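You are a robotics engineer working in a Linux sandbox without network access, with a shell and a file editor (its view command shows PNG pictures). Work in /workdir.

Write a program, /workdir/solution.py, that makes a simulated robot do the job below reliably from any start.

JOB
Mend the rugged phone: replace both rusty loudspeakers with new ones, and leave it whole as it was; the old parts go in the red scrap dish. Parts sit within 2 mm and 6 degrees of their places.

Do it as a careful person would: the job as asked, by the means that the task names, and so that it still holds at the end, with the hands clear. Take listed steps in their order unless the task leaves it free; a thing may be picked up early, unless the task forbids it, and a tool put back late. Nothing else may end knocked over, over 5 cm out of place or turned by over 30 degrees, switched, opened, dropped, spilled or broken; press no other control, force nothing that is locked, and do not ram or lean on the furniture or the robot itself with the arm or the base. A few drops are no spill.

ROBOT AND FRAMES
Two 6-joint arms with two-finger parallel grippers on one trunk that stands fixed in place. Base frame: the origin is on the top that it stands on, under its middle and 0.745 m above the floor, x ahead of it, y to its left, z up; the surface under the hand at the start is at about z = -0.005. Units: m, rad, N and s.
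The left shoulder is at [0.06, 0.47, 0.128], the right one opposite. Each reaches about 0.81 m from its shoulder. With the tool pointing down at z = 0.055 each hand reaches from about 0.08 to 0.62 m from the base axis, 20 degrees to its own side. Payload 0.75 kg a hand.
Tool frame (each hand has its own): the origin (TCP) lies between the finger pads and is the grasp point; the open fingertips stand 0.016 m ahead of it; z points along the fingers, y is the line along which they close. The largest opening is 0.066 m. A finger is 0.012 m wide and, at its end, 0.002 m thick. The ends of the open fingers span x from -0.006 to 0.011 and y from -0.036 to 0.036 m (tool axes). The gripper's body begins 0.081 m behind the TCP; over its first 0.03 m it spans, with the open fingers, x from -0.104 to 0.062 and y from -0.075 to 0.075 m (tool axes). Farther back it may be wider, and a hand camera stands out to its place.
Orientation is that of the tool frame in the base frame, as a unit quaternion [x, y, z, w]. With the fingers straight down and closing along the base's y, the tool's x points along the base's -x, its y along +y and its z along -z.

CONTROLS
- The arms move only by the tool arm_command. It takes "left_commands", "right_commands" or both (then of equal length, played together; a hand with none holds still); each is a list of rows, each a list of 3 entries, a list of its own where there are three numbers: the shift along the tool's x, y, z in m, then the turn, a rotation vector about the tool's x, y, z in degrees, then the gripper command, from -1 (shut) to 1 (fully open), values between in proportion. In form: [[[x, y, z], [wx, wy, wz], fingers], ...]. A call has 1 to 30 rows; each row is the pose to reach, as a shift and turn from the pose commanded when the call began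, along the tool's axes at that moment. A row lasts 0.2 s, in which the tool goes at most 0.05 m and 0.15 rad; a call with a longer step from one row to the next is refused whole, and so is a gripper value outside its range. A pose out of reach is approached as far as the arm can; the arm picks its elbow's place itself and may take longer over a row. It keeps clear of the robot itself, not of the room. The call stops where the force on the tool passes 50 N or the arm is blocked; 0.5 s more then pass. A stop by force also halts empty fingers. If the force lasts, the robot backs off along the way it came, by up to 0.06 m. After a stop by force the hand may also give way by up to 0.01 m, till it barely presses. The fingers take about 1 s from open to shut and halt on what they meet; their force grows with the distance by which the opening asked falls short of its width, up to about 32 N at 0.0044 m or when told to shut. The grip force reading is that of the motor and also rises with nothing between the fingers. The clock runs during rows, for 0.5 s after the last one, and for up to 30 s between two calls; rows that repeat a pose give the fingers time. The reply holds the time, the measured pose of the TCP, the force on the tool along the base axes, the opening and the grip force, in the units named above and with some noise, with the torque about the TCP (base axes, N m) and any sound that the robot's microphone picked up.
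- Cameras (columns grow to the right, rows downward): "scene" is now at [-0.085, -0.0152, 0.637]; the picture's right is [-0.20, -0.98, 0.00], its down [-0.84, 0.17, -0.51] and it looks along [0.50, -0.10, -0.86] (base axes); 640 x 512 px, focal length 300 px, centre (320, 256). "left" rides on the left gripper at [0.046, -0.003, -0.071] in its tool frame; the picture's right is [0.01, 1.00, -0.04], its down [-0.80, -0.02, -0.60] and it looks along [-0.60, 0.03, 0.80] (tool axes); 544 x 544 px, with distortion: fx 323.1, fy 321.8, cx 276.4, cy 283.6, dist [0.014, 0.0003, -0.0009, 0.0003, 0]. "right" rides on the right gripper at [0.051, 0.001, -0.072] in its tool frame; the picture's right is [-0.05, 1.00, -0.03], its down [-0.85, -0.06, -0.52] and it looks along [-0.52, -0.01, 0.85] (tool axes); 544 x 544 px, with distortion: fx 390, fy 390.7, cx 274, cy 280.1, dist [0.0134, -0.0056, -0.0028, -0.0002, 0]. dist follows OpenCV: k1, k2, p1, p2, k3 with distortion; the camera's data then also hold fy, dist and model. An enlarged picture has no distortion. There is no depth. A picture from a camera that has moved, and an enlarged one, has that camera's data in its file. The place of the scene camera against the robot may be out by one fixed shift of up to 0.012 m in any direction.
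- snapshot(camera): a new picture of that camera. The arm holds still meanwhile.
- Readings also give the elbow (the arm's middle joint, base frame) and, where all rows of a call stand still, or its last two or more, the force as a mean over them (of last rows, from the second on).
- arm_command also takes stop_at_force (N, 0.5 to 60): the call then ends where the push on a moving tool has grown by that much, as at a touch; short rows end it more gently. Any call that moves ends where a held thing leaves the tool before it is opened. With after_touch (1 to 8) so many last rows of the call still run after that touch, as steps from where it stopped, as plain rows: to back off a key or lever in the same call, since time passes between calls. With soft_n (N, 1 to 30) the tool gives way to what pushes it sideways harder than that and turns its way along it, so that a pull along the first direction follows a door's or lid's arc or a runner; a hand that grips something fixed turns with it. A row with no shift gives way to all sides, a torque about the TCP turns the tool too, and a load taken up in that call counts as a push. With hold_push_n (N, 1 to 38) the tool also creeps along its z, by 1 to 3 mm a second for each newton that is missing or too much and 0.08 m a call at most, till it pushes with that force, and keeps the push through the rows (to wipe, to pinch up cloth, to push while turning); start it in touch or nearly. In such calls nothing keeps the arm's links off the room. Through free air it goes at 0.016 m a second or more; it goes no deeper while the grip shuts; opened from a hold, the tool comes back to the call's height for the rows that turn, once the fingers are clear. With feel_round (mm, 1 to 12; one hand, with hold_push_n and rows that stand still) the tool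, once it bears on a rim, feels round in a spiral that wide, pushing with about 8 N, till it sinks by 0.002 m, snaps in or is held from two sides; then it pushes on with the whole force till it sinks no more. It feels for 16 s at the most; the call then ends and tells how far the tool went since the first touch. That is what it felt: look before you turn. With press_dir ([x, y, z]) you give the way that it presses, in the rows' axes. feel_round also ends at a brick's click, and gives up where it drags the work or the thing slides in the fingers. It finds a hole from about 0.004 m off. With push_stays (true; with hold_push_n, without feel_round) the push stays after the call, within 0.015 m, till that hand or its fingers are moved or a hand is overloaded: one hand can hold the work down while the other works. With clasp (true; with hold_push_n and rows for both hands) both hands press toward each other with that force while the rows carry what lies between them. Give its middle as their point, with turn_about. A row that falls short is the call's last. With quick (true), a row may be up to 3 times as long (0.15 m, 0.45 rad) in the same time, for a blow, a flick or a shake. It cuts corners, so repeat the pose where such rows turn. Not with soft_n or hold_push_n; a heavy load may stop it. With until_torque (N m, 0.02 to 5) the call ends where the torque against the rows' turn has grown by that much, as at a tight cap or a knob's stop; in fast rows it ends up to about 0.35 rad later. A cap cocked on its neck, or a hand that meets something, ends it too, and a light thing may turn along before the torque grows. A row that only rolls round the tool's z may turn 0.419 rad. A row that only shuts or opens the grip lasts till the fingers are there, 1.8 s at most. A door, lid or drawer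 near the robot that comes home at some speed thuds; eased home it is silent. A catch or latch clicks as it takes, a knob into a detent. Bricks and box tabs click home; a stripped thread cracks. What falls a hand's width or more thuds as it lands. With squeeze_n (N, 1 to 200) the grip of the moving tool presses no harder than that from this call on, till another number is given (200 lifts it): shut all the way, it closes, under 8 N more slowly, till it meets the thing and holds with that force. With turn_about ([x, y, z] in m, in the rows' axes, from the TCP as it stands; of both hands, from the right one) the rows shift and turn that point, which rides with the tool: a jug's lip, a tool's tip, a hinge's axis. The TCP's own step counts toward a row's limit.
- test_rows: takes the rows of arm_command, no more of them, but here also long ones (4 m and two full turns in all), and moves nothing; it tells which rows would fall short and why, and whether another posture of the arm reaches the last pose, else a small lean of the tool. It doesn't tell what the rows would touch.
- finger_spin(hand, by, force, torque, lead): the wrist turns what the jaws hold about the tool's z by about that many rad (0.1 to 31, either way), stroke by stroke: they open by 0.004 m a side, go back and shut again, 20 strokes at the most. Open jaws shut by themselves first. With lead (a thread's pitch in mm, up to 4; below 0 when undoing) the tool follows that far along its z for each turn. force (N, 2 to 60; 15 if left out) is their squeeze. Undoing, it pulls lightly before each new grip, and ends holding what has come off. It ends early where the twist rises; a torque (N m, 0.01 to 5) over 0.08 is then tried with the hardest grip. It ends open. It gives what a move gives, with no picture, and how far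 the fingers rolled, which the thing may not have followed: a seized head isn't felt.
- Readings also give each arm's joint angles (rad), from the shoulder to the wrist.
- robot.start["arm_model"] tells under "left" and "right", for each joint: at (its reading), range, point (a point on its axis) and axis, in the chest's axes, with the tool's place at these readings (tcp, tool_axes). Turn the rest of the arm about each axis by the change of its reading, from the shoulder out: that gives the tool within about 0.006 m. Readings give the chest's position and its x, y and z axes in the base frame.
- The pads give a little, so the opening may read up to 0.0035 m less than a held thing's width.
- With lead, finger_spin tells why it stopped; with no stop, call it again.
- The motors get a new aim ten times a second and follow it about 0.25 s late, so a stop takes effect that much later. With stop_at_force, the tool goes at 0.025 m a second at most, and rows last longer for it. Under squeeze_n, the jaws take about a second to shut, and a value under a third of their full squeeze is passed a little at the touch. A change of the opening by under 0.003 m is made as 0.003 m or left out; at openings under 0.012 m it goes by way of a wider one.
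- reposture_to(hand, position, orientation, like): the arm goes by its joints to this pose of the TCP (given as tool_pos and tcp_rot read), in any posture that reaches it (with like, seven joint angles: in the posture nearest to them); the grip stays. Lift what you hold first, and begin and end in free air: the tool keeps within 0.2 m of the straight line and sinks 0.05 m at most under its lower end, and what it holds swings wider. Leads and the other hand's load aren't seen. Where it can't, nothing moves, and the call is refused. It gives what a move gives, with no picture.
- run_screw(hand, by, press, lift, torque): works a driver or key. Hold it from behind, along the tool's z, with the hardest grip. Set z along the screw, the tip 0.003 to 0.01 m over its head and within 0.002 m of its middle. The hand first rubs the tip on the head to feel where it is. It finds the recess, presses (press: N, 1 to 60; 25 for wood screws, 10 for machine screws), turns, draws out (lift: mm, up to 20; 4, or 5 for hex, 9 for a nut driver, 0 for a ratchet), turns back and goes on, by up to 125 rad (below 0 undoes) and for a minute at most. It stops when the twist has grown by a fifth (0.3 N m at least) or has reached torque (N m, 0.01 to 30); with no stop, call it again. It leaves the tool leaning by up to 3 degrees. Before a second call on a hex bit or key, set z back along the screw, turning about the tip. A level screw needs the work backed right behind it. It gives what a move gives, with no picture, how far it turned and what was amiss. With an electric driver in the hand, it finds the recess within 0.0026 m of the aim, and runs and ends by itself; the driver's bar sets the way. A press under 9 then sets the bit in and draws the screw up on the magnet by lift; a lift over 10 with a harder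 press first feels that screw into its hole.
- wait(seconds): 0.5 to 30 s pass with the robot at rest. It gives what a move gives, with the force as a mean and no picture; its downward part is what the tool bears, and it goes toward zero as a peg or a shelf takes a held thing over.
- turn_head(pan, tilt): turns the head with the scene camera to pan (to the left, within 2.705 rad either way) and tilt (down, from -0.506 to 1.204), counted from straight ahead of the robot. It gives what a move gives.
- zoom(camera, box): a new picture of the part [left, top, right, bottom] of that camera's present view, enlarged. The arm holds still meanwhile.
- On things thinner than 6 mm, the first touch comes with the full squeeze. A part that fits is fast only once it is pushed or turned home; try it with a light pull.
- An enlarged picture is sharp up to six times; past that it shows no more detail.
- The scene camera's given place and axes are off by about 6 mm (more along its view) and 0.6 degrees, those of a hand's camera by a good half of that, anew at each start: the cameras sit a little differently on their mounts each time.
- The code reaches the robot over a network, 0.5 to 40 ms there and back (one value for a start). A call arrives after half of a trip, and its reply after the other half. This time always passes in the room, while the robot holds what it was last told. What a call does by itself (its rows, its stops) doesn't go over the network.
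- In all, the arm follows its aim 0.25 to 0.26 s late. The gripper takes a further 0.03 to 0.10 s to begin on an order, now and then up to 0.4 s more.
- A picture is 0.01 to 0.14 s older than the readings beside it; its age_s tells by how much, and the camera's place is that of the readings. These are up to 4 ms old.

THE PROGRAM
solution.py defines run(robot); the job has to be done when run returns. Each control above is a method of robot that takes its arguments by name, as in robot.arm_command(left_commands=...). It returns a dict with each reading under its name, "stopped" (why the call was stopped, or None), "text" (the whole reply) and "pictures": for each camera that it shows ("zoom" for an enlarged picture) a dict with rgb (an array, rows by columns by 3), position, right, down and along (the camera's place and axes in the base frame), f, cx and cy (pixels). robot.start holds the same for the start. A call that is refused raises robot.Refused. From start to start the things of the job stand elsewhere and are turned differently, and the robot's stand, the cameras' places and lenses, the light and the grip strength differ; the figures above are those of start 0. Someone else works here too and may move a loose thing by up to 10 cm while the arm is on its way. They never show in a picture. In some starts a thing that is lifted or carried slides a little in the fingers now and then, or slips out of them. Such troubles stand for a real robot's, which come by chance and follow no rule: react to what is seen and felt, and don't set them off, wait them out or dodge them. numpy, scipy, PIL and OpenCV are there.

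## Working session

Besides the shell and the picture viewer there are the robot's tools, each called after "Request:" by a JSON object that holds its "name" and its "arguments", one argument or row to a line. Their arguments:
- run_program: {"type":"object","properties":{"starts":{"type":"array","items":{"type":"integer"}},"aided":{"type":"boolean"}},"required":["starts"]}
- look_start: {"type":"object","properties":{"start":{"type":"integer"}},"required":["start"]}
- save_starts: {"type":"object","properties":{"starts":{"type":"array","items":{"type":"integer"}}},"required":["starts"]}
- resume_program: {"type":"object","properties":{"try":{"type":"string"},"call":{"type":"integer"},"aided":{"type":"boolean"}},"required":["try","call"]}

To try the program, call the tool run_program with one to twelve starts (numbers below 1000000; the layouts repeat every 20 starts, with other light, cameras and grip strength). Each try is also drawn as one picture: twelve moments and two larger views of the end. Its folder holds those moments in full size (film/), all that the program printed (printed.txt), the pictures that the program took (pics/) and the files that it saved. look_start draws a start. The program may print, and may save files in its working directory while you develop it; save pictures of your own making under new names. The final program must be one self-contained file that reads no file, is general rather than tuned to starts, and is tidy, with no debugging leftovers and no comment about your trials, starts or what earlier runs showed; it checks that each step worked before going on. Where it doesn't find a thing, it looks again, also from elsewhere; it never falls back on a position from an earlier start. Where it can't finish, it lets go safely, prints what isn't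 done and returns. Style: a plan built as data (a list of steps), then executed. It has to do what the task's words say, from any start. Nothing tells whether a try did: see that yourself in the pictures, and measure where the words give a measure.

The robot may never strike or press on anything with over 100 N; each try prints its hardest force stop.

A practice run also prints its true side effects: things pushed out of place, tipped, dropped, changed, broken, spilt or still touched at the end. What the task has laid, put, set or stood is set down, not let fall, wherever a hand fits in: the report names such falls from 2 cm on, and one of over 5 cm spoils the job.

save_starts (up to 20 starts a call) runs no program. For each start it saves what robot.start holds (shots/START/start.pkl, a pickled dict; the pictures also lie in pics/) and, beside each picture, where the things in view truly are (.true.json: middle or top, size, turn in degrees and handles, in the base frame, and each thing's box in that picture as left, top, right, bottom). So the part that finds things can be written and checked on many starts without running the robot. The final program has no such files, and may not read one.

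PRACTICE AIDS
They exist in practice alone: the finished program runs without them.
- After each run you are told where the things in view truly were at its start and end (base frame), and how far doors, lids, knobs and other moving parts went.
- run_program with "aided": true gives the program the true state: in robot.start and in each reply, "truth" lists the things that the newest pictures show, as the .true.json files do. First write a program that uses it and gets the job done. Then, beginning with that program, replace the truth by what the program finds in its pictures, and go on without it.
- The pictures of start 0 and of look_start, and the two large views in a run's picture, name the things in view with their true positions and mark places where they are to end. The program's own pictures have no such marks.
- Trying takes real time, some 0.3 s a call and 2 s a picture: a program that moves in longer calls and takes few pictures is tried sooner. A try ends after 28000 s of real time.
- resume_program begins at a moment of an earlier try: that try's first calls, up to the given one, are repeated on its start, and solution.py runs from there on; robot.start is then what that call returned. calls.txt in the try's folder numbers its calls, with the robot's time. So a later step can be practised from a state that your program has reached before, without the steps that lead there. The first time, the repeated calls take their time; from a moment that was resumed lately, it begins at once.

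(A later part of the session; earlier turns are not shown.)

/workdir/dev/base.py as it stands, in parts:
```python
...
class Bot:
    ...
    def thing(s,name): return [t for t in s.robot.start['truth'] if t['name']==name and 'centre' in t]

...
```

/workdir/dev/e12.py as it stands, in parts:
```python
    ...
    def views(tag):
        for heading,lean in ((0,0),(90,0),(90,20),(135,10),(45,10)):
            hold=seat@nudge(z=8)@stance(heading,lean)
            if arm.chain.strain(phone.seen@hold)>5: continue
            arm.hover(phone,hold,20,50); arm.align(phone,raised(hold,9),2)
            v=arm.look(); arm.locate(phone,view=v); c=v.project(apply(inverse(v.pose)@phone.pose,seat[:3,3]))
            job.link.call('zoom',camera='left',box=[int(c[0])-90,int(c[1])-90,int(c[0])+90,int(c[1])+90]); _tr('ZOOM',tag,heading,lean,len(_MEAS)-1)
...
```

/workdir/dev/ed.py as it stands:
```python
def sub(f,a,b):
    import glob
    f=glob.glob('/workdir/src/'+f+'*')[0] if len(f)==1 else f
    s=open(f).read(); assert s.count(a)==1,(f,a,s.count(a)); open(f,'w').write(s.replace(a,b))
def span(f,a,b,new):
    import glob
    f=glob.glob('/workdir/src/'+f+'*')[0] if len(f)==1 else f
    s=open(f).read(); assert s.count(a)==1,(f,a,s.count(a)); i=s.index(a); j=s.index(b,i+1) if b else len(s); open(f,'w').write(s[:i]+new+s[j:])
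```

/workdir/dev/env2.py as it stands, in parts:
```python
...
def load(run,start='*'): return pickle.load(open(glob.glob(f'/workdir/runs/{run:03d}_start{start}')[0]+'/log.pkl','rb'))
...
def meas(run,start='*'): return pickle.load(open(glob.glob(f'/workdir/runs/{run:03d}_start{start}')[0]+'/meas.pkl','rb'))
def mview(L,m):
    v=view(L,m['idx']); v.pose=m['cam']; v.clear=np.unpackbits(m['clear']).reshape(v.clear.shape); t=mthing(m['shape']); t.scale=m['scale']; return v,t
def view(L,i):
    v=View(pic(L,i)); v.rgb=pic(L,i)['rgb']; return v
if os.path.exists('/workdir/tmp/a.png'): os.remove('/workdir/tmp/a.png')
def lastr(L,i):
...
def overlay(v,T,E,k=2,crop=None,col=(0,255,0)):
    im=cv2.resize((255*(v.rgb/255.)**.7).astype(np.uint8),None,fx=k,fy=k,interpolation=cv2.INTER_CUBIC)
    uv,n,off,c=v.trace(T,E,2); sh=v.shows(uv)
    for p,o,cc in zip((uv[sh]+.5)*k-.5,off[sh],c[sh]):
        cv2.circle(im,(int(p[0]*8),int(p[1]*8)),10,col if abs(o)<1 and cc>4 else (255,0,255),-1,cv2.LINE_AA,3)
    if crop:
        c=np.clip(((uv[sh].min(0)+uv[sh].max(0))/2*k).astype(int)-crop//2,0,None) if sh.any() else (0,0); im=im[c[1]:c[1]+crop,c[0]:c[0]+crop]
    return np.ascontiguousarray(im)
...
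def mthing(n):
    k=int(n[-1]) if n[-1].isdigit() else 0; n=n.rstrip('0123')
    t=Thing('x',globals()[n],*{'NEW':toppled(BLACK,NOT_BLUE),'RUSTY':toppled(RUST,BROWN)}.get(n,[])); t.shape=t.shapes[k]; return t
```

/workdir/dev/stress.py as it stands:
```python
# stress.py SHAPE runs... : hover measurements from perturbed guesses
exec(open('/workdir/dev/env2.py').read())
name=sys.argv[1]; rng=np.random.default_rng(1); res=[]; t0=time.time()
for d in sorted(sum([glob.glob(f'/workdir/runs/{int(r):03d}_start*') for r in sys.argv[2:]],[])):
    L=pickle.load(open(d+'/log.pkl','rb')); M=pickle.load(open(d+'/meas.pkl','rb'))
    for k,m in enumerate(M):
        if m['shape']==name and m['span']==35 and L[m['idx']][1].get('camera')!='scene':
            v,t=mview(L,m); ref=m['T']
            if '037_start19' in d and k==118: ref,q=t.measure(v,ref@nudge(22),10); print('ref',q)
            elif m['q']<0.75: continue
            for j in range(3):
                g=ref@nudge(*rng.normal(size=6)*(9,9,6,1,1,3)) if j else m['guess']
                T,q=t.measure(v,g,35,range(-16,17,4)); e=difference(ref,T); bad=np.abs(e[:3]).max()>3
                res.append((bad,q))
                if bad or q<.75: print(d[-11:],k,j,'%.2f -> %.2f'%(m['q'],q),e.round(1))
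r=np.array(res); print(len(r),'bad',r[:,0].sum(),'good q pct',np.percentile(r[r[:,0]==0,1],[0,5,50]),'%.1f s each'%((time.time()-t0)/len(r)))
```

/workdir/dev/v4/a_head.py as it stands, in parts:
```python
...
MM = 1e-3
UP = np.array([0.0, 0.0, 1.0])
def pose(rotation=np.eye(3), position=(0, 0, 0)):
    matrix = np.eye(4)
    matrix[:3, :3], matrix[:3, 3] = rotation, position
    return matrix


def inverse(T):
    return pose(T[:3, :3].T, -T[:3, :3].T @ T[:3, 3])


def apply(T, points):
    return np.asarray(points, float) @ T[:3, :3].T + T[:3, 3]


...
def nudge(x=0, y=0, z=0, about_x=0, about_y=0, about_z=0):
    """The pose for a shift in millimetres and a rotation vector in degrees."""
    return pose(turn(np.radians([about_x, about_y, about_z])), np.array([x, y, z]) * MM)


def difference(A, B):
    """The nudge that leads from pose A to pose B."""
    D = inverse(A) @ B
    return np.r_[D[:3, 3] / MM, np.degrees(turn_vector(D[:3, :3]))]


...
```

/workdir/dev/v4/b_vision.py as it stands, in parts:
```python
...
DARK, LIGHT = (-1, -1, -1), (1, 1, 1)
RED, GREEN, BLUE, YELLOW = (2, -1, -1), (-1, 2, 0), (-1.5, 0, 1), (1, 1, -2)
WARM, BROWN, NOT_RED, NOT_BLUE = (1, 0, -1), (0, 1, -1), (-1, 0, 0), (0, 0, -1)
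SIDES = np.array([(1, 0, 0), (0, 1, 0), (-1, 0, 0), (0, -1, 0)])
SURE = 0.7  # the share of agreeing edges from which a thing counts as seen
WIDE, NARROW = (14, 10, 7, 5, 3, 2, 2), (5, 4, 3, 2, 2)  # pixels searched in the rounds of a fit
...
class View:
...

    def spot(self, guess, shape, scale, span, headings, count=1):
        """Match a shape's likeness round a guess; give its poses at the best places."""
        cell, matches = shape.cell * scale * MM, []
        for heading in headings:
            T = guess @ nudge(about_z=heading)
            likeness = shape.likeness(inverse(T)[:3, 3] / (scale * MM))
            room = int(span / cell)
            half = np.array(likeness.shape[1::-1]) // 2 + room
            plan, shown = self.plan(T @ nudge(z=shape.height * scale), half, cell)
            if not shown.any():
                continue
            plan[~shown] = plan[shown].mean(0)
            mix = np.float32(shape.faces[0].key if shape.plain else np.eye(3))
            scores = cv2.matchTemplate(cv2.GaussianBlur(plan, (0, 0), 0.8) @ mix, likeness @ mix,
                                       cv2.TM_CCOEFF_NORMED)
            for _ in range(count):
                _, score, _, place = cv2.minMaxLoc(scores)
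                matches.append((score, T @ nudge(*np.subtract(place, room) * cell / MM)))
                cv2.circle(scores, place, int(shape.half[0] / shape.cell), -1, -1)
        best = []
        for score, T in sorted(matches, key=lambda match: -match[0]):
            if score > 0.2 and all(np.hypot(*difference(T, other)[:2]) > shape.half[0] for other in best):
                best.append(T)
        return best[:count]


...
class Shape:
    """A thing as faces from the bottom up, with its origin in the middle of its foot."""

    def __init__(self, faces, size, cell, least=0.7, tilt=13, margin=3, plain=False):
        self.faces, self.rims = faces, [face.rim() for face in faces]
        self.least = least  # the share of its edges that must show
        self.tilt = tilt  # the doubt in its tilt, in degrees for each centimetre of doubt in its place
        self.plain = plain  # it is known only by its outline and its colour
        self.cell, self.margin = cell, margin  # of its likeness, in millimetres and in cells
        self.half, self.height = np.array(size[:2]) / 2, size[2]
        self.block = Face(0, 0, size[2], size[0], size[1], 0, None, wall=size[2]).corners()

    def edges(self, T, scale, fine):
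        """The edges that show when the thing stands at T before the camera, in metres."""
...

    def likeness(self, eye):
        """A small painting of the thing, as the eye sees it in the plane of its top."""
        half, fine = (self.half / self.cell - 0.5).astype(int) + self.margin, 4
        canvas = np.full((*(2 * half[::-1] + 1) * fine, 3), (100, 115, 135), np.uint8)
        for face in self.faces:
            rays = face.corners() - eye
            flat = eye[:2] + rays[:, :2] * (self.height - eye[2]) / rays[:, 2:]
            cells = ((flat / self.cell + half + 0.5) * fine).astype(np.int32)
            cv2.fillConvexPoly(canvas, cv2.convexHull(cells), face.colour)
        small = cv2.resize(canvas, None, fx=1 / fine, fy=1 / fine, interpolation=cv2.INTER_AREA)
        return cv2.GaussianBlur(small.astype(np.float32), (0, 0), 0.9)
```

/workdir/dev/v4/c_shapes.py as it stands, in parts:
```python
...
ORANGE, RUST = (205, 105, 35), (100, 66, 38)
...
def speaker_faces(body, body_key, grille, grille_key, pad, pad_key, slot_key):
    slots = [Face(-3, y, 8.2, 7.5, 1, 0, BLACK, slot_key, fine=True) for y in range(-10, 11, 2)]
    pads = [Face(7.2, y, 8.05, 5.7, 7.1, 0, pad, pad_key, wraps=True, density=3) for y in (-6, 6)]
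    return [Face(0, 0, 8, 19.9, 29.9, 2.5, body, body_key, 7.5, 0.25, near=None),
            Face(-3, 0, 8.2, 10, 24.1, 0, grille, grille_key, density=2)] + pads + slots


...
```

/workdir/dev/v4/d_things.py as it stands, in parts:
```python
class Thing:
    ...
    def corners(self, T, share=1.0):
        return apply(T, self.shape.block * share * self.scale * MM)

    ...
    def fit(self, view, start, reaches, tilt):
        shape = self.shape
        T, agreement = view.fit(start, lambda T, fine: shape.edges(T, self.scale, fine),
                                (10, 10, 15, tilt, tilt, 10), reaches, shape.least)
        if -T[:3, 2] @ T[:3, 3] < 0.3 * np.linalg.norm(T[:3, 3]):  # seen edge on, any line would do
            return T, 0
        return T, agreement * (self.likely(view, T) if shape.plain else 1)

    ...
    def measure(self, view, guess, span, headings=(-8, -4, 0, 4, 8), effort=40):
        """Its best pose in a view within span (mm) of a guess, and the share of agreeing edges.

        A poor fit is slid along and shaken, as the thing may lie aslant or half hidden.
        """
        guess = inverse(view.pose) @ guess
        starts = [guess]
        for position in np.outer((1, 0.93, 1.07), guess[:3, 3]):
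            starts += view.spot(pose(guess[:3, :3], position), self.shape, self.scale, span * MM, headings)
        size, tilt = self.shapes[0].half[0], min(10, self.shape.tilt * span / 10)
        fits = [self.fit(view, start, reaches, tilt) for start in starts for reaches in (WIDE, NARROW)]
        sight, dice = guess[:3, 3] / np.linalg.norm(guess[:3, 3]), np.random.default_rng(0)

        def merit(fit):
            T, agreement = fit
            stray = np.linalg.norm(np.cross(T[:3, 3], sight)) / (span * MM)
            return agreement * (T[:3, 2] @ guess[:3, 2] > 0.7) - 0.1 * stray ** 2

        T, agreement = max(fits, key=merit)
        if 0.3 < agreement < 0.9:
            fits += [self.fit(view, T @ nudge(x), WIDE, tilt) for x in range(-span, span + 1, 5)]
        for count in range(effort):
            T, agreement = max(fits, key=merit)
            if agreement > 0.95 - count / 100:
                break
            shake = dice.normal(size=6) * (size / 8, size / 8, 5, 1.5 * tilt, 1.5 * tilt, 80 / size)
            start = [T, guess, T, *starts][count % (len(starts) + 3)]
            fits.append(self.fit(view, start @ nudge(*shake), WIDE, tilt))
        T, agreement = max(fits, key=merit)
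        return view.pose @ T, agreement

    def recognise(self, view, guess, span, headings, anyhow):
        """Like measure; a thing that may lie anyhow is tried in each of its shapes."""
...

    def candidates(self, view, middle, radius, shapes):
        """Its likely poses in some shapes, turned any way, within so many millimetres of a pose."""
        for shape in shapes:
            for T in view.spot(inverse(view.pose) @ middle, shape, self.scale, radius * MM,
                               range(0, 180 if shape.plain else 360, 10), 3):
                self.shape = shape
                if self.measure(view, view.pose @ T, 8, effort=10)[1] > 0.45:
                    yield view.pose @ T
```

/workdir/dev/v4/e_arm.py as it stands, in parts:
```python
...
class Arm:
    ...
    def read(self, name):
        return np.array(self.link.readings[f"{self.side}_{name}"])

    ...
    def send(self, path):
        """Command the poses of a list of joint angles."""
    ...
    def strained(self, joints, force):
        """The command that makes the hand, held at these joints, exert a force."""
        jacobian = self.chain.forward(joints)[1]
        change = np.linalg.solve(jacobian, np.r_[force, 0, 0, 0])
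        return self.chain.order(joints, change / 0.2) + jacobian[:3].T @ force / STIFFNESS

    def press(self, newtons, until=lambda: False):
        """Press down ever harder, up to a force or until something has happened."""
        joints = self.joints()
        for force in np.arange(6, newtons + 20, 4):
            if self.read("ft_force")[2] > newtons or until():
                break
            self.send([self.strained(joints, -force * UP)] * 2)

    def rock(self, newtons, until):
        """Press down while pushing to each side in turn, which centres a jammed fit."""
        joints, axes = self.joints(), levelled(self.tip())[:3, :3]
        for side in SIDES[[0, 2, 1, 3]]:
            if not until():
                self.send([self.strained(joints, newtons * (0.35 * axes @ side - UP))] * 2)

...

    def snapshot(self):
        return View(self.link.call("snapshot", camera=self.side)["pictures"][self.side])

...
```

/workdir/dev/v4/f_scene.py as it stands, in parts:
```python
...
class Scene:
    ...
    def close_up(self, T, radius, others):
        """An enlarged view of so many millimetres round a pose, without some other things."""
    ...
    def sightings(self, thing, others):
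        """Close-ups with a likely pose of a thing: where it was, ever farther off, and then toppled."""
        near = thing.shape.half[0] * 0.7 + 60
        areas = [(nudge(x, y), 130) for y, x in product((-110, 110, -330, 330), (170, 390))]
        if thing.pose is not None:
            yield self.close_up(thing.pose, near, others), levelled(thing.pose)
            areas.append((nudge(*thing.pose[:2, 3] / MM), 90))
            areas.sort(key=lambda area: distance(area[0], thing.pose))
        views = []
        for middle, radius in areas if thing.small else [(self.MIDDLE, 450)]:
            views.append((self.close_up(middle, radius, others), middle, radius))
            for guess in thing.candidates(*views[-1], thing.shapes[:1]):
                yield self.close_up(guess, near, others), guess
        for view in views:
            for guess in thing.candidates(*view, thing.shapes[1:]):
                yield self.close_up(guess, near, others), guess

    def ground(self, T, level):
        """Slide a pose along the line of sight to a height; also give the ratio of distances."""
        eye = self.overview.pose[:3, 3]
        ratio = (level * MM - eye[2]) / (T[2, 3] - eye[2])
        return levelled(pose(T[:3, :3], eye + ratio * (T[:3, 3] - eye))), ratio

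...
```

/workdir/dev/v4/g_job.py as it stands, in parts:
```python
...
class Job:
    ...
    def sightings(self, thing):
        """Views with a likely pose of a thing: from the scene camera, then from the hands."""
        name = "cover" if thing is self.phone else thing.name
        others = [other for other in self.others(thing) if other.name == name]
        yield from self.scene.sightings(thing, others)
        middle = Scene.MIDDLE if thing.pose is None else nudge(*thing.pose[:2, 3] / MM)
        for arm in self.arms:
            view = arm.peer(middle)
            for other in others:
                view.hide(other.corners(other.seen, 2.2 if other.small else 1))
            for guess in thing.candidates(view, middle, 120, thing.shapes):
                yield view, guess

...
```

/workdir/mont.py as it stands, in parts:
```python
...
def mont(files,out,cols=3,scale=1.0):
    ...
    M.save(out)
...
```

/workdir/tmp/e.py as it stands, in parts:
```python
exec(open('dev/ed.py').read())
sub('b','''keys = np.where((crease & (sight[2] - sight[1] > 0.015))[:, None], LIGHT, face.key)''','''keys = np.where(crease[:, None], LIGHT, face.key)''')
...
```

```bash
cd /workdir && grep -h "heard\|lower\|press \|seat_error" runs/044_start101/trace.txt | cut -c1-120 | head -40; grep -h -B6 -A3 "heard" runs/037_start14/trace.txt | grep "heard\|lower\|press \|seat_error\|SETB\|grasp"| cut -c1-120; cat > tmp/q.py <<'E'
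exec(open('/workdir/dev/env2.py').read())
L=load(44,101); s='right'
sn=[i for i,l in enumerate(L) if 'snap' in ''.join(x for x in l[2].get('text','').split('\n') if x.startswith('heard'))]
for k in sn[1:4]:
  for i in range(k-3,k+6):
    c,kw,R=L[i]
    if s+'_tool_pos' in R: print(i,c,round(R['t'],1),np.array(R[s+'_tool_pos'])*1e3,R[s+'_ft_force'],R[s+'_width'],[l for l in R['text'].split('\n') if l.startswith('heard')])
  print()
print(L[sn[2]][2]['text'])
E
python3 tmp/q.py
```

```text
435    lower 52.6/2 52.3/2 52.1/4 52.0/5 51.6/5 51.5/7
436    seat_error [ 0.9  0.3  0.7  0.2 -0.2 -0.1]
452    lower 67.4/2 64.5/2 63.2/3 61.6/4 61.3/9
453 !! ['heard: snap'] 
453    press 60.5/8
474 !! ['heard: pop'] 
505    lower 56.0/1 55.1/2 54.3/4 54.2/3 54.2/8
506    seat_error [-0.8  0.2  0.7  0.1  0.1  0.1]
521    lower 66.0/2 64.1/2 63.7/3 63.4/8
522 !! ['heard: snap'] 
522    press 62.6/8
527    press 62.6/7 62.5/11 62.4/16 62.4/17 62.3/20
550 !! ['heard: pop'] 
567    lower 57.0/2 56.5/2 55.1/2 54.0/4 54.0/5 53.9/8
568    seat_error [-0.7  0.3  0.8 -0.   0.2 -0.2]
581 !! ['heard: snap'] 
581    lower 67.3/2 66.2/2 63.8/2 63.7/5 63.0/9
581    press 
582 !! ['heard: pop'] 
624    lower 55.4/2 55.1/1 54.9/5 54.5/6
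625    seat_error [-0.6 -0.3  0.5  0.2  0.4  0.1]
639    lower 68.6/2 66.7/2 64.8/2 63.8/3 63.8/5 63.7/7
640 !! ['heard: snap'] 
640    press 62.2/7
666 !! ['heard: pop'] 
693    lower 55.5/2 55.4/3 55.3/3 55.2/6
694    seat_error [-0.7  0.3  0.7 -0.1  0.1  0.1]
708    lower 68.1/1 66.8/2 65.1/3 63.6/7 63.5/8
709 !! ['heard: snap'] 
709    press 62.2/6
730 !! ['heard: pop'] 
749    lower 56.8/1 54.7/2 54.3/2 54.1/5 54.0/10
750    seat_error [-0.7  0.1  0.7 -0.2  0.   0.1]
765    lower 63.8/4 63.8/3 63.8/5 63.6/8
766 !! ['heard: snap'] 
766    press 62.3/12
770    press 62.3/11 62.3/12 62.3/18 62.3/21
793 !! ['heard: pop'] 
809    lower 57.2/2 54.4/2 54.0/5 54.0/7
810    seat_error [-0.8  0.1  0.7 -0.  -0.1 -0.2]
48    lower 57.7/2 55.5/2 54.0/2 52.9/3 50.9/3 49.7/6 49.6/10
53    press 49.6/9 49.5/14 49.4/14 49.3/19 49.3/23
58 !! ['heard: pop'] 
426    seat_error [-0.7 -0.3  1.2  0.  -0.3 -0.4]
436    lower 60.3/1 60.0/3 59.8/6
443 !! ['heard: snap'] 
443    press 59.9/10 59.8/14 59.7/17 59.6/20 59.5/22 58.9/24 58.6/28
445 !! ['heard: pop'] 
446 SETBACK the cover does not sit right
519    lower 65.5/2 63.8/2 62.2/3 60.1/3 59.8/10 59.8/12
525 !! ['heard: snap'] 
525    press 59.8/9 59.7/14 59.6/17 59.7/21 59.3/25 58.3/24
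519 arm_command 463.9 [353.6  19.5  64.1] [-0.2, 0.1, 1.7] 0.0 []
520 arm_command 464.6 [353.9  20.   63.7] [-0.5, 0.2, 2.8] 0.0 []
521 arm_command 465.3 [354.   20.7  63.4] [0.6, 0.7, 8.3] 0.0 []
522 arm_command 466.2 [354.   20.2  62.6] [-1.1, -3.0, 7.7] 0.0 ['heard: snap']
523 arm_command 467.1 [353.9  20.2  62.6] [0.3, -0.7, 7.3] 0.0 []
524 arm_command 468.1 [353.9  20.3  62.5] [-1.1, -0.4, 11.0] 0.0 []
525 arm_command 469.0 [353.8  20.3  62.4] [-0.9, -1.5, 15.5] 0.0 []
526 arm_command 469.9 [353.8  20.3  62.4] [-0.8, 0.3, 17.3] 0.0 []
527 arm_command 470.9 [353.8  20.3  62.3] [1.4, 2.2, 20.2] 0.0 []

578 arm_command 519.8 [355.5  19.   66.2] [0.7, 0.6, 1.6] 0.0136 []
579 arm_command 520.5 [355.5  19.   63.8] [0.1, 0.6, 1.8] 0.0136 []
580 arm_command 521.2 [355.7  19.5  63.7] [0.2, 1.9, 4.8] 0.0136 []
581 arm_command 522.0 [355.7  19.4  63. ] [1.1, 0.6, 8.7] 0.0136 ['heard: snap']
582 arm_command 523.0 [356.3  20.   64.1] [1.5, 2.5, -0.1] 0.0136 ['heard: pop']
583 arm_command 524.1 [357.1  19.6  77.2] [-0.5, -1.2, -2.8] 0.0136 []
584 arm_command 525.6 [357.1  19.9  79.2] [-2.0, 0.3, -2.4] 0.0661 []
585 arm_command 526.8 [356.6  19.5  95.9] [-1.2, -0.4, -3.7] 0.0661 []
586 arm_command 531.3 [ 262.2 -469.8  124.5] [3.7, 0.1, -0.3] 0.0661 []

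637 arm_command 575.6 [354.3  18.5  63.8] [-1.3, 0.1, 3.4] 0.0 []
638 arm_command 576.3 [354.9  19.1  63.8] [-0.8, -0.9, 5.1] 0.0 []
639 arm_command 577.0 [355.1  19.8  63.7] [-0.2, -0.8, 6.9] 0.0 []
640 arm_command 578.0 [354.9  19.6  62.2] [-2.9, -3.7, 7.2] 0.0 ['heard: snap']
641 arm_command 578.9 [355.5  20.1  62.7] [0.2, 1.2, -1.0] 0.0 []
642 wait 582.4 [355.6  20.2  62.8] [1.0, 1.4, -0.7] 0.0 []
643 arm_command 583.5 [356.4  21.1  76.3] [0.1, -0.3, -3.4] 0.0 []
644 arm_command 585.0 [357.1  21.7  79.1] [-0.2, -1.4, -2.0] 0.0661 []
645 arm_command 586.2 [357.9  22.6  97.3] [-1.0, -1.1, -3.2] 0.0661 []

t: 522.0
left_tool_pos: [0.2642, 0.4694, 0.1239]
left_tcp_rot: [-0.004, 1.0, -0.003, 0.003]
left_ft_force: [3.5, -0.7, 0.9]
left_moment: [0.04, -0.01, -0.05]
left_width: 0.0655
left_finger_force: 0.1
left_joint angles: [-0.002, -0.459, 0.0, 2.37, 0.005, 1.227, 0.003]
left_elbow: [-0.0198, 0.47, 0.4231]
right_tool_pos: [0.3557, 0.0194, 0.063]
right_tcp_rot: [-0.583, 0.798, 0.105, 0.11]
right_ft_force: [1.1, 0.6, 8.7]
right_moment: [-0.18, 0.12, 0.03]
right_width: 0.0136
right_finger_force: 0.7
right_joint angles: [0.986, 0.641, 0.0, 1.197, 0.14, 1.026, -0.332]
right_elbow: [0.1852, -0.2811, 0.333]
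right joints allow a turn about the tool's z of: [3.316, -2.618]
chest position: [0.0, 0.0, 0.1279]
chest axes: [[1.0, 0.0, 0.0001], [0.0, 1.0, 0.0], [-0.0001, 0.0, 1.0]]
head pan, tilt: [0.052, 1.1]
heard: snap
```

```bash
cd /workdir; cat dev/redo.py; cat > tmp/key.py <<'E'
exec(open('/workdir/dev/env2.py').read())
keys=[(-1,2,0),(-2,1,1),(-3,2,1),(-1,1,0.3),(-1,1,0)]
shapes=[Shape(speaker_faces(RUST, BROWN, (108, 70, 42), None, (100, 190, 150), k, NOT_RED),(20, 30, 8), 1.3, margin=0) for k in keys]
pos=[];neg=[];err=[]
for d in sorted(glob.glob('runs/042_start*')+glob.glob('runs/037_start*')):
    L=pickle.load(open(d+'/log.pkl','rb')); M=pickle.load(open(d+'/meas.pkl','rb'))
    for k,m in enumerate(M):
        if m['shape'] in('RUSTY','NEW') and m['q']>.85 and (k%2==0 if m['shape']=='RUSTY' else k%5==0):
            v,t=mview(L,m); row=[];e=[]
            for sh in shapes:
                t.shape=sh; T,q=t.fit(v,inverse(v.pose)@m['T'],NARROW,10); row.append(q); e.append(np.abs(difference(inverse(v.pose)@m['T'],T)))
            (pos if m['shape']=='RUSTY' else neg).append(row)
            if m['shape']=='RUSTY' and v.focal[0]<500: err.append(e)
print(len(pos),np.percentile(pos,[0,5,25,50],axis=0)); print(len(neg),np.percentile(neg,[50,95,100],axis=0)); print(np.mean(err,0))
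E
python3 tmp/key.py
```

```text
# redo.py RUN START [m..] : redo logged measurements with the present source
exec(open('/workdir/dev/env2.py').read())
run,st=int(sys.argv[1]),sys.argv[2]; L=load(run,st); M=meas(run,st); tot=0
for k in map(int,sys.argv[3:]) if sys.argv[3:] else range(len(M)):
    m=M[k]
    if m['shape']=='SHUT_PHONE': continue
    v,t=mview(L,m); t0=time.time(); T,q=t.measure(v,m['guess'],m['span'],*m['a'][:1],**{k:v for k,v in m['kw'].items() if k!='doubt'}); tot+=time.time()-t0
    d=difference(m['T'],T)
    if sys.argv[3:] or (q>.6)!=(m['q']>.6) or (q>.6 and abs(d).max()>1.5) or .45<q<.75: print(k,L[m['idx']][1].get('camera'),m['shape'],f"{m['q']:.2f} -> {q:.2f}",d.round(1),f'{time.time()-t0:.1f}s')
print(len(M),'total %.0f s'%tot)
197 [[0.84 0.84 0.85 0.84 0.84]
 [0.88 0.88 0.88 0.88 0.88]
 [0.96 0.96 0.96 0.96 0.96]
 [1.   1.   1.   1.   1.  ]]
140 [[0.92 0.37 0.37 0.38 0.37]
 [1.   0.48 0.48 0.5  0.48]
 [1.   0.5  0.5  0.61 0.5 ]]
[[0.04 0.01 0.05 0.08 0.12 0.03]
 [0.07 0.02 0.06 0.1  0.3  0.04]
 [0.07 0.01 0.06 0.09 0.29 0.04]
 [0.04 0.01 0.05 0.09 0.15 0.03]
 [0.07 0.01 0.06 0.09 0.28 0.04]]
```

```bash
cd /workdir && python3 - <<'E'
exec(open('dev/ed.py').read())
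sub('b','(2, -1, -1), (-1, 2, 0),','(2, -1, -1), (-2, 1, 1),')
span('e','    def press(self, newtons','    def rock(','''    def press(self, newtons, until=lambda: False):
        """Press down ever harder, up to a force, or until something happens and then a little more."""
        joints = self.joints()
        for force in np.arange(6, newtons + 20, 4):
            if until():
                return self.send([self.strained(joints, -min(force + 10, 50) * UP)] * 4)
            if self.read("ft_force")[2] > newtons:
                break
            self.send([self.strained(joints, -force * UP)] * 2)

''')
sub('d','''            fits += [self.fit(view, T @ nudge(x), WIDE, tilt) for x in range(-span, span + 1, 5)]
''','''            fits += [self.fit(view, T @ nudge(x), WIDE, tilt) for x in range(-span, span + 1, 5)]
        if 0.25 < agreement < 0.85 and self.shape.tilt > 10:
            for out in SIDES:
                starts += view.spot(guess @ nudge(0, 0, 6, *40 * out), self.shape, self.scale, span * MM,
                                    range(-30, 31, 10))
                fits.append(self.fit(view, starts[-1], WIDE, tilt))
''')
sub('d','guess[:3, 2] > 0.7)','guess[:3, 2] > 0.55)')
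sub('d','A poor fit is slid along and shaken,','A poor fit is slid along, tilted and shaken,')
E
python3 dev/redo.py 42 100 54 68 80 139 141 143 145 150 187; cat > tmp/q.py <<'E'
exec(open('/workdir/dev/env2.py').read())
L=load(42,100); M=meas(42,100)
for i in range(210,221):
    if L[i][0]!='zoom': continue
    v=view(L,i); ray=v.pose[:3,2]; mid=pose(position=v.pose[:3,3]-ray*v.pose[2,3]/ray[2]); t=mthing('RUSTY'); t0=time.time()
    out=[]
    for g in t.candidates(v,mid,90,t.shapes[:1]):
        T,q=t.measure(v,g,35,range(-30,31,6)); out.append((round(q,2),(g[:2,3]*1e3).round(),round(T[2,2],2)))
    print(i,(mid[:2,3]*1e3).round(),v.focal[0].round(),out,'%.1f'%(time.time()-t0))
E
python3 tmp/q.py
```

```text
54 scene RUSTY 0.25 -> 0.30 [-0.4 -0.1 -3.4  0.6 -8.8 -0.1] 0.6s
68 scene RUSTY 0.48 -> 0.43 [-23.9 -33.2  42.1  31.9  29.7  13. ] 0.9s
80 scene RUSTY 0.41 -> 0.26 [ 43.9 -15.2 -99.7 -59.7 -10.4 -19.3] 0.7s
139 left RUSTY 0.48 -> 0.54 [ 16.8  -0.   14.7  -2.1 -20.9   9.4] 0.9s
141 left RUSTY 0.58 -> 0.52 [-21.7  -0.4  16.1   0.7   9.6 -22.1] 1.0s
143 left RUSTY 0.73 -> 0.50 [-10.4  -1.1  22.  -13.7  22.  -13.5] 0.9s
145 right RUSTY 0.48 -> 1.00 [ 3.7  4.2  6.3 -5.5 -6.9  2.7] 0.5s
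150 scene RUSTY 0.81 -> 0.13 [-13.6  25.1 -20.6  32.7  32.1   8.9] 0.7s
187 right RUSTY 0.74 -> 1.00 [ 0.2 -6.8 13.1 -8.7  0.9  0.8] 0.5s
274 total 7 s
210 [232.  19.] 2446.0 [] 1.0
211 [232.  19.] 1894.0 [] 0.9
212 [232.  19.] 1335.0 [] 0.9
213 [232.  19.] 1326.0 [] 0.1
214 [232.  19.] 1531.0 [] 0.9
215 [232.  19.] 1345.0 [] 1.1
216 [232.  19.] 2666.0 [] 1.0
217 [232.  19.] 1522.0 [] 0.1
218 [232.  19.] 1541.0 [] 0.9
219 [232.  19.] 1355.0 [] 0.1
220 [232.  19.] 2456.0 [] 0.1
```

```bash
cd /workdir && cat > tmp/cand.py <<'E'
exec(open('/workdir/dev/env2.py').read())
L=load(42,100); M=meas(42,100); ims=[]
for i in list(range(210,227))+[239]:
    if L[i][0] not in('zoom','snapshot'): continue
    v=view(L,i); ray=v.pose[:3,:3]@np.r_[(np.array(v.clear.shape[::-1])/2-v.centre)/v.focal,1]; mid=pose(position=v.pose[:3,3]-ray*v.pose[2,3]/ray[2]); t=mthing('RUSTY'); t0=time.time()
    ms=[m for m in M if m['idx']==i]
    if ms: v,_=mview(L,ms[0])
    out=[]
    for g in t.candidates(v,mid,110,t.shapes):
        T,q=t.recognise(v,g,35,range(-30,31,6),t.shape.plain); out.append((t.shapes.index(t.shape),float(round(q,2)),(g[:2,3]*1e3).round().tolist(),float(round(T[2,2],2))))
    print(i,(mid[:2,3]*1e3).round(),v.focal[0].round(),out,'%.1f'%(time.time()-t0)); ims.append(v.rgb*(v.clear[...,None]*.5+.5))
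mont([i.astype(np.uint8) for i in ims[:3]+ims[-2:]],'tmp/a.png',3,.7)
E
python3 tmp/cand.py
```

```text
210 [ 158. -163.] 2446.0 [] 2.1
211 [ 147. -155.] 1894.0 [] 2.2
212 [ 171. -109.] 1335.0 [] 2.1
213 [ 171. -329.] 1326.0 [] 2.2
214 [ 391. -109.] 1531.0 [] 2.3
215 [171. 111.] 1345.0 [] 2.3
216 [206.  58.] 2666.0 [] 2.2
217 [ 391. -329.] 1522.0 [] 2.2
218 [391. 111.] 1541.0 [] 2.2
219 [171. 331.] 1355.0 [] 2.1
220 [ 77. 207.] 2456.0 [] 2.0
221 [391. 331.] 1551.0 [] 2.1
224 [ 130. -123.] 320.0 [(0, 0.54, [111.0, -212.0], 0.93)] 3.3
239 [153. -93.] 2564.0 [] 2.1
```

View /workdir/tmp/a.png

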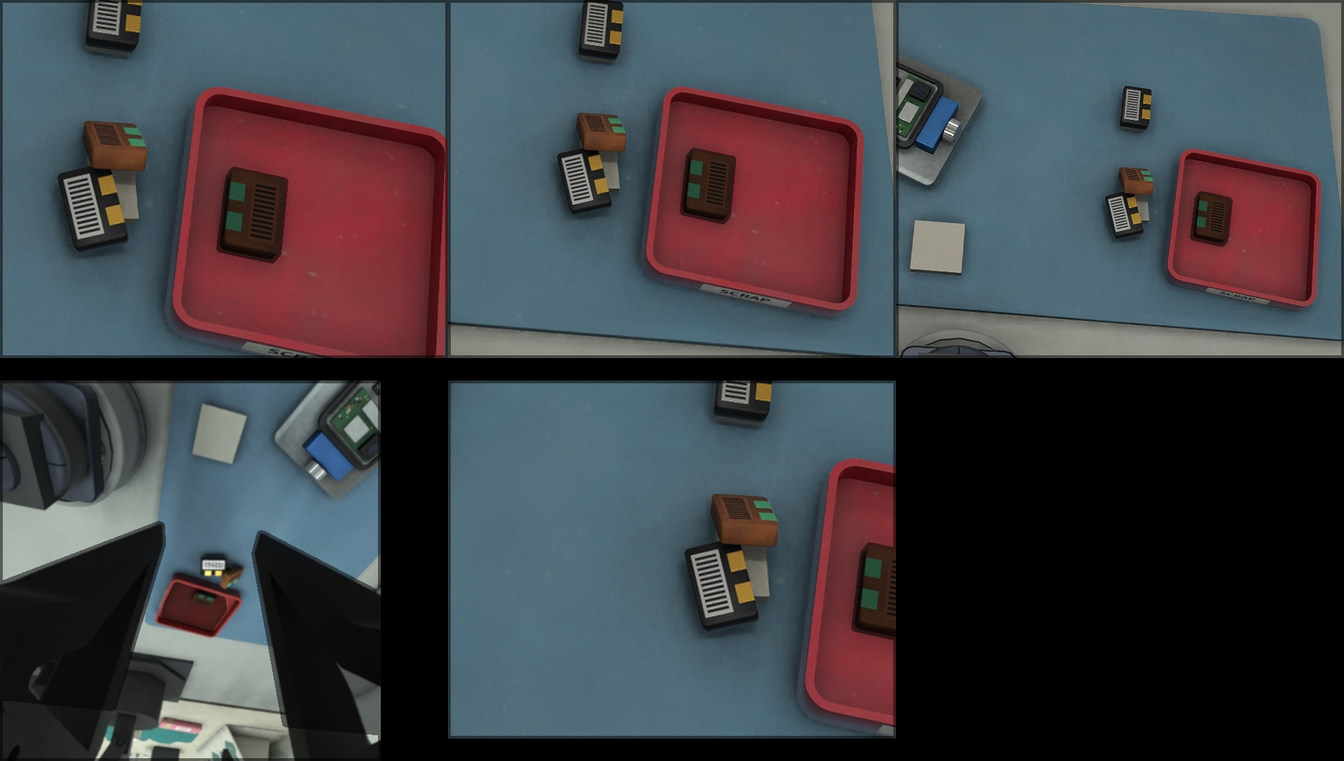

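```bash
cd /workdir && python3 - <<'E'
exec(open('dev/ed.py').read())
sub('b','''SURE = 0.7''','''LEVEL, ASLANT = [(0, 0, 0)], 42 * SIDES  # the ways in which a thing may be tilted
SURE = 0.7''')
span('b','    def spot(self','        best = []','''    def spot(self, guess, shape, scale, span, headings, tilts=LEVEL, count=1):
        """Match a shape's likeness round a guess; give its poses at the best places."""
        cell, matches = shape.cell * scale * MM, []
        for heading, tilt in product(headings, tilts):
            T, tilt = guess @ nudge(about_z=heading), nudge(0, 0, 0, *tilt)
            likeness = shape.likeness(inverse(T)[:3, 3] / (scale * MM), tilt)
            room = int(span / cell)
            half = np.array(likeness.shape[1::-1]) // 2 + room
            plan, shown = self.plan(T @ nudge(z=shape.height * scale), half, cell)
            if not shown.any():
                continue
            plan[~shown] = plan[shown].mean(0)
            mix = np.float32(shape.faces[0].key if shape.plain else np.eye(3))
            scores = cv2.matchTemplate(cv2.GaussianBlur(plan, (0, 0), 0.8) @ mix, likeness @ mix,
                                       cv2.TM_CCOEFF_NORMED)
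            for _ in range(count):
                _, score, _, place = cv2.minMaxLoc(scores)
                matches.append((score, T @ nudge(*np.subtract(place, room) * cell / MM) @ tilt))
                cv2.circle(scores, place, int(shape.half[0] / shape.cell), -1, -1)
''')
sub('b','def likeness(self, eye):','def likeness(self, eye, tilt):')
sub('b','rays = face.corners() - eye','rays = apply(tilt, face.corners()) - eye')
span('d','        if 0.25 < agreement < 0.85','        for count in range(effort)','''        if agreement < 0.85 and self.small and not self.shape.plain:
            for slant in ASLANT:
                starts += view.spot(guess, self.shape, self.scale, span * MM, range(-30, 31, 10), [slant])
                fits.append(self.fit(view, starts[-1], WIDE, tilt))
''')
span('d','    def candidates(self',None,'''    def candidates(self, view, middle, radius, shape, tilts):
        """Its likely poses in a shape, turned any way, within so many millimetres of a pose."""
        for T in view.spot(inverse(view.pose) @ middle, shape, self.scale, radius * MM,
                           range(0, 180 if shape.plain else 360, 10), tilts, 3):
            self.shape = shape
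            if self.measure(view, view.pose @ T, 8, effort=10)[1] > 0.45:
                yield view.pose @ T

    def postures(self):
        """The shapes and tilts in which to look for it, the likeliest first."""
        upright, *others = [(shape, LEVEL) for shape in self.shapes]
        return [upright, (self.shapes[0], ASLANT), *others] if self.small else [upright]


''')
span('f','        views = []','    def ground','''        views = {}
        for posture in thing.postures():
            for k, (middle, radius) in enumerate(areas if thing.small else [(self.MIDDLE, 450)]):
                views[k] = views.get(k) or self.close_up(middle, radius, others)
                for guess in thing.candidates(views[k], middle, radius, *posture):
                    yield self.close_up(guess, near, others), guess

''')
sub('g','''            for guess in thing.candidates(view, middle, 120, thing.shapes):
                yield view, guess''','''            for posture in thing.postures():
                for guess in thing.candidates(view, middle, 120, *posture):
                    yield view, guess''')
sub('tmp/cand.py','''    for g in t.candidates(v,mid,110,t.shapes):''','''    for g in (g for p in t.postures() for g in t.candidates(v,mid,110,*p)):''')
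E
python3 tmp/cand.py;  python3 dev/redo.py 42 100 54 145 187
```

```text
210 [ 158. -163.] 2446.0 [] 5.2
211 [ 147. -155.] 1894.0 [] 5.8
212 [ 171. -109.] 1335.0 [] 4.9
213 [ 171. -329.] 1326.0 [] 4.5
214 [ 391. -109.] 1531.0 [] 4.8
215 [171. 111.] 1345.0 [] 5.2
216 [206.  58.] 2666.0 [] 4.2
217 [ 391. -329.] 1522.0 [] 4.4
218 [391. 111.] 1541.0 [(0, 0.53, [454.0, 36.0], 0.7), (0, 0.48, [442.0, 184.0], -0.04)] 5.9
219 [171. 331.] 1355.0 [] 4.2
220 [ 77. 207.] 2456.0 [] 3.8
221 [391. 331.] 1551.0 [] 3.9
224 [ 130. -123.] 320.0 [(0, 0.54, [111.0, -212.0], 0.93), (0, 0.47, [109.0, -218.0], 0.79)] 5.3
239 [153. -93.] 2564.0 [] 3.7
54 scene RUSTY 0.25 -> 0.90 [-21.8   5.3  25.2 -30.   29.5  20.3] 0.3s
145 right RUSTY 0.48 -> 1.00 [ 3.7  4.2  6.3 -5.5 -6.9  2.7] 0.4s
187 right RUSTY 0.74 -> 1.00 [ 0.2 -6.8 13.2 -8.7  1.   0.8] 0.4s
274 total 1 s
```

```bash
cd /workdir && cat > tmp/q.py <<'E'
exec(open('/workdir/dev/env2.py').read())
L=load(42,100); M=meas(42,100); ims=[]
m=M[54]; v,t=mview(L,m); ref,q=t.measure(v,m['guess'],35,range(-30,31,6)); print(ref,q)
T=inverse(v.pose)@ref; ims.append(overlay(v,T,t.shape.edges(T,t.scale,True),2,300))
for i in (210,211,212):
    v=view(L,i); ray=v.pose[:3,:3]@np.r_[(np.array(v.clear.shape[::-1])/2-v.centre)/v.focal,1]; mid=pose(position=v.pose[:3,3]-ray*v.pose[2,3]/ray[2])
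    v,_=mview(L,[m for m in M if m['idx']==i][0])
    for tilts in LEVEL,ASLANT:
      for T in v.spot(inverse(v.pose)@mid,t.shape,t.scale,.11,range(0,360,10),tilts,3):
        U,q=t.measure(v,v.pose@T,8,effort=10); print(i,len(tilts),difference(ref,v.pose@T),q)
        if len(tilts)>1: ims.append(overlay(v,T,t.shape.edges(T,t.scale,True),2,300))
mont(ims,'tmp/a.png',5,.8)
E
python3 tmp/q.py
```

```text
[[-0.02  0.68  0.73  0.15]
 [-1.   -0.01 -0.01 -0.11]
 [ 0.   -0.73  0.68  0.03]
 [ 0.    0.    0.    1.  ]] 0.9021917808779498
210 1 [-42.72 -21.75 -67.73  46.88  -4.36  10.4 ] 4.97737556191311e-10
210 1 [-30.16 -29.71 -76.31  38.86 -32.97  76.12] 4.897909290459187e-10
210 1 [-30.33  75.2   36.24  39.06  32.41 -74.2 ] 5.124072807256497e-10
210 4 [-11.08 -31.02 -77.8   68.29  68.47 -68.74] 1.9789532500946258e-11
210 4 [-45.43 -16.33 -61.91 -54.88 -62.3  141.96] 2.011060834543561e-11
210 4 [-45.6   -9.21 -54.26 -54.88 -62.3  141.96] 2.011060834543561e-11
211 1 [-63.44  81.53  43.16  36.85  36.45 -83.5 ] 4.440309549161791e-10
211 1 [-56.24 -51.15 -99.22  36.62 -37.02  85.41] 5.28813558938211e-10
211 1 [127.83 -42.45 -90.58  36.62 -37.02  85.41] 0.01611451271733963
211 4 [-78.44  59.91  20.02 -62.71 -69.78 145.49] 2.011060834543561e-11
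211 4 [-78.02  49.07   8.39 -62.71 -69.78 145.49] 2.011060834543561e-11
211 4 [123.93 -43.39 -91.58  68.29  68.47 -68.74] 0.036630036649699986
212 1 [ 43.14  22.64 -20.43  46.55   7.95 -17.89] 0.09243697527689335
212 1 [ 39.9   11.05 -32.85  46.9    3.85  -8.46] 0.12196551610304684
212 1 [-37.87  35.91  -5.88  20.38 -56.95 131.1 ] 6.167740871969144e-10
212 4 [107.47  39.94  -2.11  69.61  70.56 -79.2 ] 0.30549981975038354
212 4 [ 55.85  45.44   3.98  69.61  70.56 -79.2 ] 0.17121027127402585
212 4 [ 123.92   38.31   -3.92   71.24   73.85 -100.63] 0.2741871165069846
```

View /workdir/tmp/a.png

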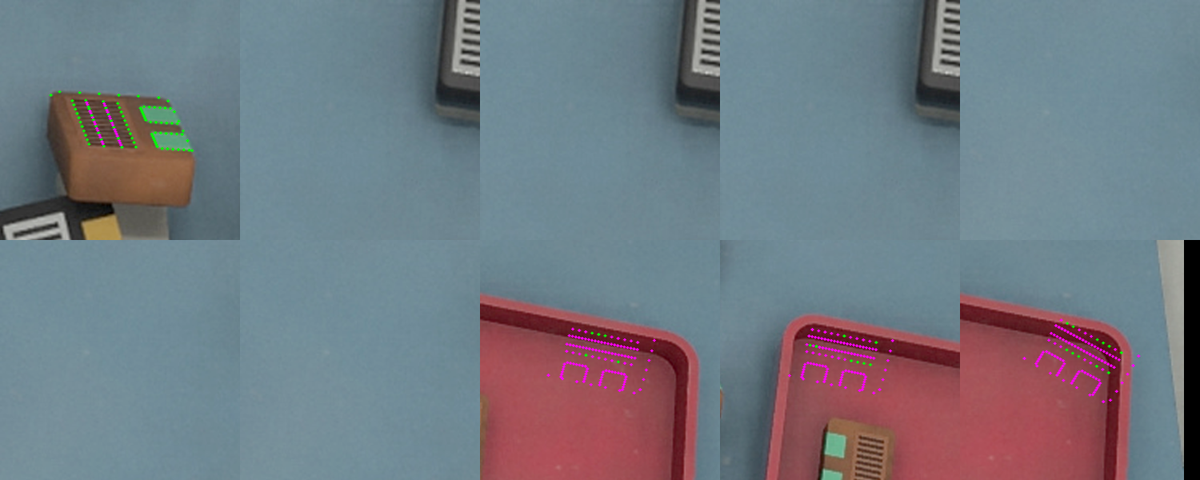

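```bash
cd /workdir && cat > tmp/sp.py <<'E'
exec(open('/workdir/dev/env2.py').read())
def spot2(self, guess, shape, scale, span, headings, tilts, count, grey, margin, centre):
    cell, matches = shape.cell * scale * MM, []; shape.margin=margin
    for heading, tilt in product(headings, tilts):
        T, tilt = guess @ nudge(about_z=heading), nudge(0, 0, centre, *tilt)@nudge(z=-centre)
        tm=tilt.copy(); tm[:3,3]/=MM
        likeness = shape.likeness(inverse(T)[:3, 3] / (scale * MM), tm)
        room = int(span / cell)
        half = np.array(likeness.shape[1::-1]) // 2 + room
        plan, shown = self.plan(T @ nudge(z=shape.height * scale), half, cell)
        plan[~shown] = plan[shown].mean(0)
        mix = np.float32(np.eye(3)-(1-grey)/3)
        scores = cv2.matchTemplate(cv2.GaussianBlur(plan, (0, 0), 0.8) @ mix, likeness @ mix, cv2.TM_CCOEFF_NORMED)
        scores*= cv2.matchTemplate(np.float32(shown),np.ones(likeness.shape[:2],np.float32),cv2.TM_CCORR)/likeness[...,0].size
        for _ in range(count):
            _, score, _, place = cv2.minMaxLoc(scores)
            matches.append((score, T @ nudge(*np.subtract(place, room) * cell / MM) @ tilt))
            cv2.circle(scores, place, int(shape.half[0] / shape.cell), -1, -1)
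    return sorted(matches, key=lambda match: -match[0])
def gap(v,ref,t,tilts,*a):
    ray=ref[:3,3]-v.pose[:3,3]; g=v.pose[:3,3]-ray*v.pose[2,3]/ray[2]
    ms=spot2(v,inverse(v.pose)@pose(position=g),t.shape,t.scale,.1,range(0,360,10),tilts,3,*a)
    ok=[np.linalg.norm((v.pose@T)[:2,3]-g[:2])<.009 for s,T in ms]
    far=[np.linalg.norm((v.pose@T)[:2,3]-g[:2])>.02 for s,T in ms]
    return max([s for (s,T),o in zip(ms,ok) if o]+[0]),max([s for (s,T),o in zip(ms,far) if o]+[0])
cases=[]
L=load(42,100); M=meas(42,100); m=M[54]; v,t=mview(L,m); ref,q=t.measure(v,m['guess'],35,range(-30,31,6))
sl=[(mview(L,[m for m in M if m['idx']==i][0])[0],ref,t) for i in (210,211,212)]
for d in sorted(glob.glob('runs/042_start*')):
    L=pickle.load(open(d+'/log.pkl','rb')); M=pickle.load(open(d+'/meas.pkl','rb'))
    ms=[m for m in M if m['shape']=='RUSTY' and m['q']>.9 and L[m['idx']][0]=='zoom']
    for m in ms[::4][:3]: v,t=mview(L,m); cases.append((v,m['T'],t))
for a in [(1,0,4),(.4,0,4),(.15,0,4),(.4,2,4),(.15,2,4),(.15,0,8)]:
    r=np.array([gap(*c,LEVEL,*a) for c in cases]); print(a,len(r),'level margin',np.percentile(r[:,0]-r[:,1],[0,10,50]),'true',r[:,0].min(),'slant',np.array([gap(*c,ASLANT,*a) for c in sl]).ravel(),'slant by level',np.array([gap(*c,LEVEL,*a) for c in sl]).ravel())
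E
python3 tmp/sp.py
```

```text
(1, 0, 4) 24 level margin [0.23 0.25 0.28] true 0.9171866774559021 slant [0.72 0.76 0.7  0.75 0.7  0.75] slant by level [0.4  0.63 0.39 0.63 0.   0.63]
(0.4, 0, 4) 24 level margin [0.32 0.34 0.43] true 0.9182763695716858 slant [0.8  0.76 0.79 0.76 0.79 0.76] slant by level [0.33 0.6  0.   0.6  0.   0.6 ]
(0.15, 0, 4) 24 level margin [0.25 0.32 0.41] true 0.9187265038490295 slant [0.85 0.77 0.85 0.77 0.84 0.78] slant by level [0.   0.58 0.   0.59 0.   0.58]
(0.4, 2, 4) 24 level margin [-0.7  -0.22  0.17] true 0.0 slant [0.73 0.6  0.73 0.6  0.73 0.6 ] slant by level [0.55 0.64 0.55 0.64 0.54 0.64]
(0.15, 2, 4) 24 level margin [-0.67 -0.37  0.23] true 0.0 slant [0.77 0.59 0.77 0.58 0.76 0.59] slant by level [0.53 0.65 0.53 0.65 0.52 0.65]
(0.15, 0, 8) 24 level margin [0.25 0.32 0.41] true 0.9187265038490295 slant [0.89 0.79 0.89 0.79 0.88 0.8 ] slant by level [0.   0.58 0.   0.59 0.   0.58]
```

```bash
cd /workdir && python3 - <<'E'
exec(open('dev/ed.py').read())
span('b','        for heading, tilt in product(headings, tilts):','        best = []','''        top, room = nudge(z=shape.height * scale), int(span / cell)
        for heading, tilt in product(headings, tilts):
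            T, tilt = guess @ nudge(about_z=heading), nudge(0, 0, 0, *tilt)
            likeness = shape.likeness(inverse(T)[:3, 3] / (scale * MM), tilt)
            rim = np.array(likeness.shape[1::-1]) // 2
            plan, shown = self.plan(T @ top, rim + room, cell)
            if not shown.any():
                continue
            plan[~shown] = plan[shown].mean(0)
            scores = cv2.matchTemplate(cv2.GaussianBlur(plan, (0, 0), 0.8) @ shape.mix, likeness @ shape.mix,
                                       cv2.TM_CCOEFF_NORMED)
            if count > 1:
                scores *= cv2.blur(np.float32(shown), 2 * rim)[rim[1]:-rim[1], rim[0]:-rim[0]]
            for _ in range(count):
                _, score, _, place = cv2.minMaxLoc(scores)
                shift = nudge(*np.subtract(place, room) * cell / MM)
                matches.append((score, T @ shift @ top @ tilt @ inverse(top)))
                cv2.circle(scores, place, int(shape.half[0] / shape.cell), -1, -1)
''')
sub('b','rays = apply(tilt, face.corners()) - eye','rays = apply(tilt, face.corners() - self.height * UP) + self.height * UP - eye')
sub('b','tilt=13, margin=3, plain=False):','tilt=13, margin=3, grey=1, plain=False):')
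sub('b','''        self.half, self.height = np.array''','''        self.mix = np.float32(faces[0].key if plain else np.eye(3) - (1 - grey) / 3)  # colours to match
        self.half, self.height = np.array''')
sub('c','1.3, margin=0)','1.3, margin=0, grey=0.25)')
E
python3 tmp/cand.py;  python3 dev/redo.py 42 100 54 145 187; python3 dev/stress.py RUSTY 42 37
```

```text
210 [ 158. -163.] 2446.0 [(0, 0.91, [166.0, -120.0], 0.68)] 4.4
211 [ 147. -155.] 1894.0 [(0, 0.87, [166.0, -120.0], 0.69)] 4.8
212 [ 171. -109.] 1335.0 [(0, 0.92, [166.0, -120.0], 0.68)] 4.5
213 [ 171. -329.] 1326.0 [] 4.5
214 [ 391. -109.] 1531.0 [] 4.3
215 [171. 111.] 1345.0 [] 4.4
216 [206.  58.] 2666.0 [] 4.1
217 [ 391. -329.] 1522.0 [] 4.2
218 [391. 111.] 1541.0 [] 4.5
219 [171. 331.] 1355.0 [] 4.5
220 [ 77. 207.] 2456.0 [] 4.2
221 [391. 331.] 1551.0 [] 4.1
224 [ 130. -123.] 320.0 [(0, 0.53, [153.0, -125.0], 0.96), (0, 0.72, [176.0, -109.0], 0.71)] 5.6
239 [153. -93.] 2564.0 [(0, 0.91, [166.0, -121.0], 0.69)] 4.1
54 scene RUSTY 0.25 -> 0.91 [-21.8   5.4  25.  -30.   29.4  20.3] 0.3s
145 right RUSTY 0.48 -> 1.00 [ 3.8  4.1  6.3 -5.5 -6.9  2.7] 0.4s
187 right RUSTY 0.74 -> 1.00 [ 0.2 -6.9 13.2 -8.7  1.   0.8] 0.4s
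274 total 1 s
129 bad 0.0 good q pct [0.92 0.93 1.  ] 0.1 s each
```

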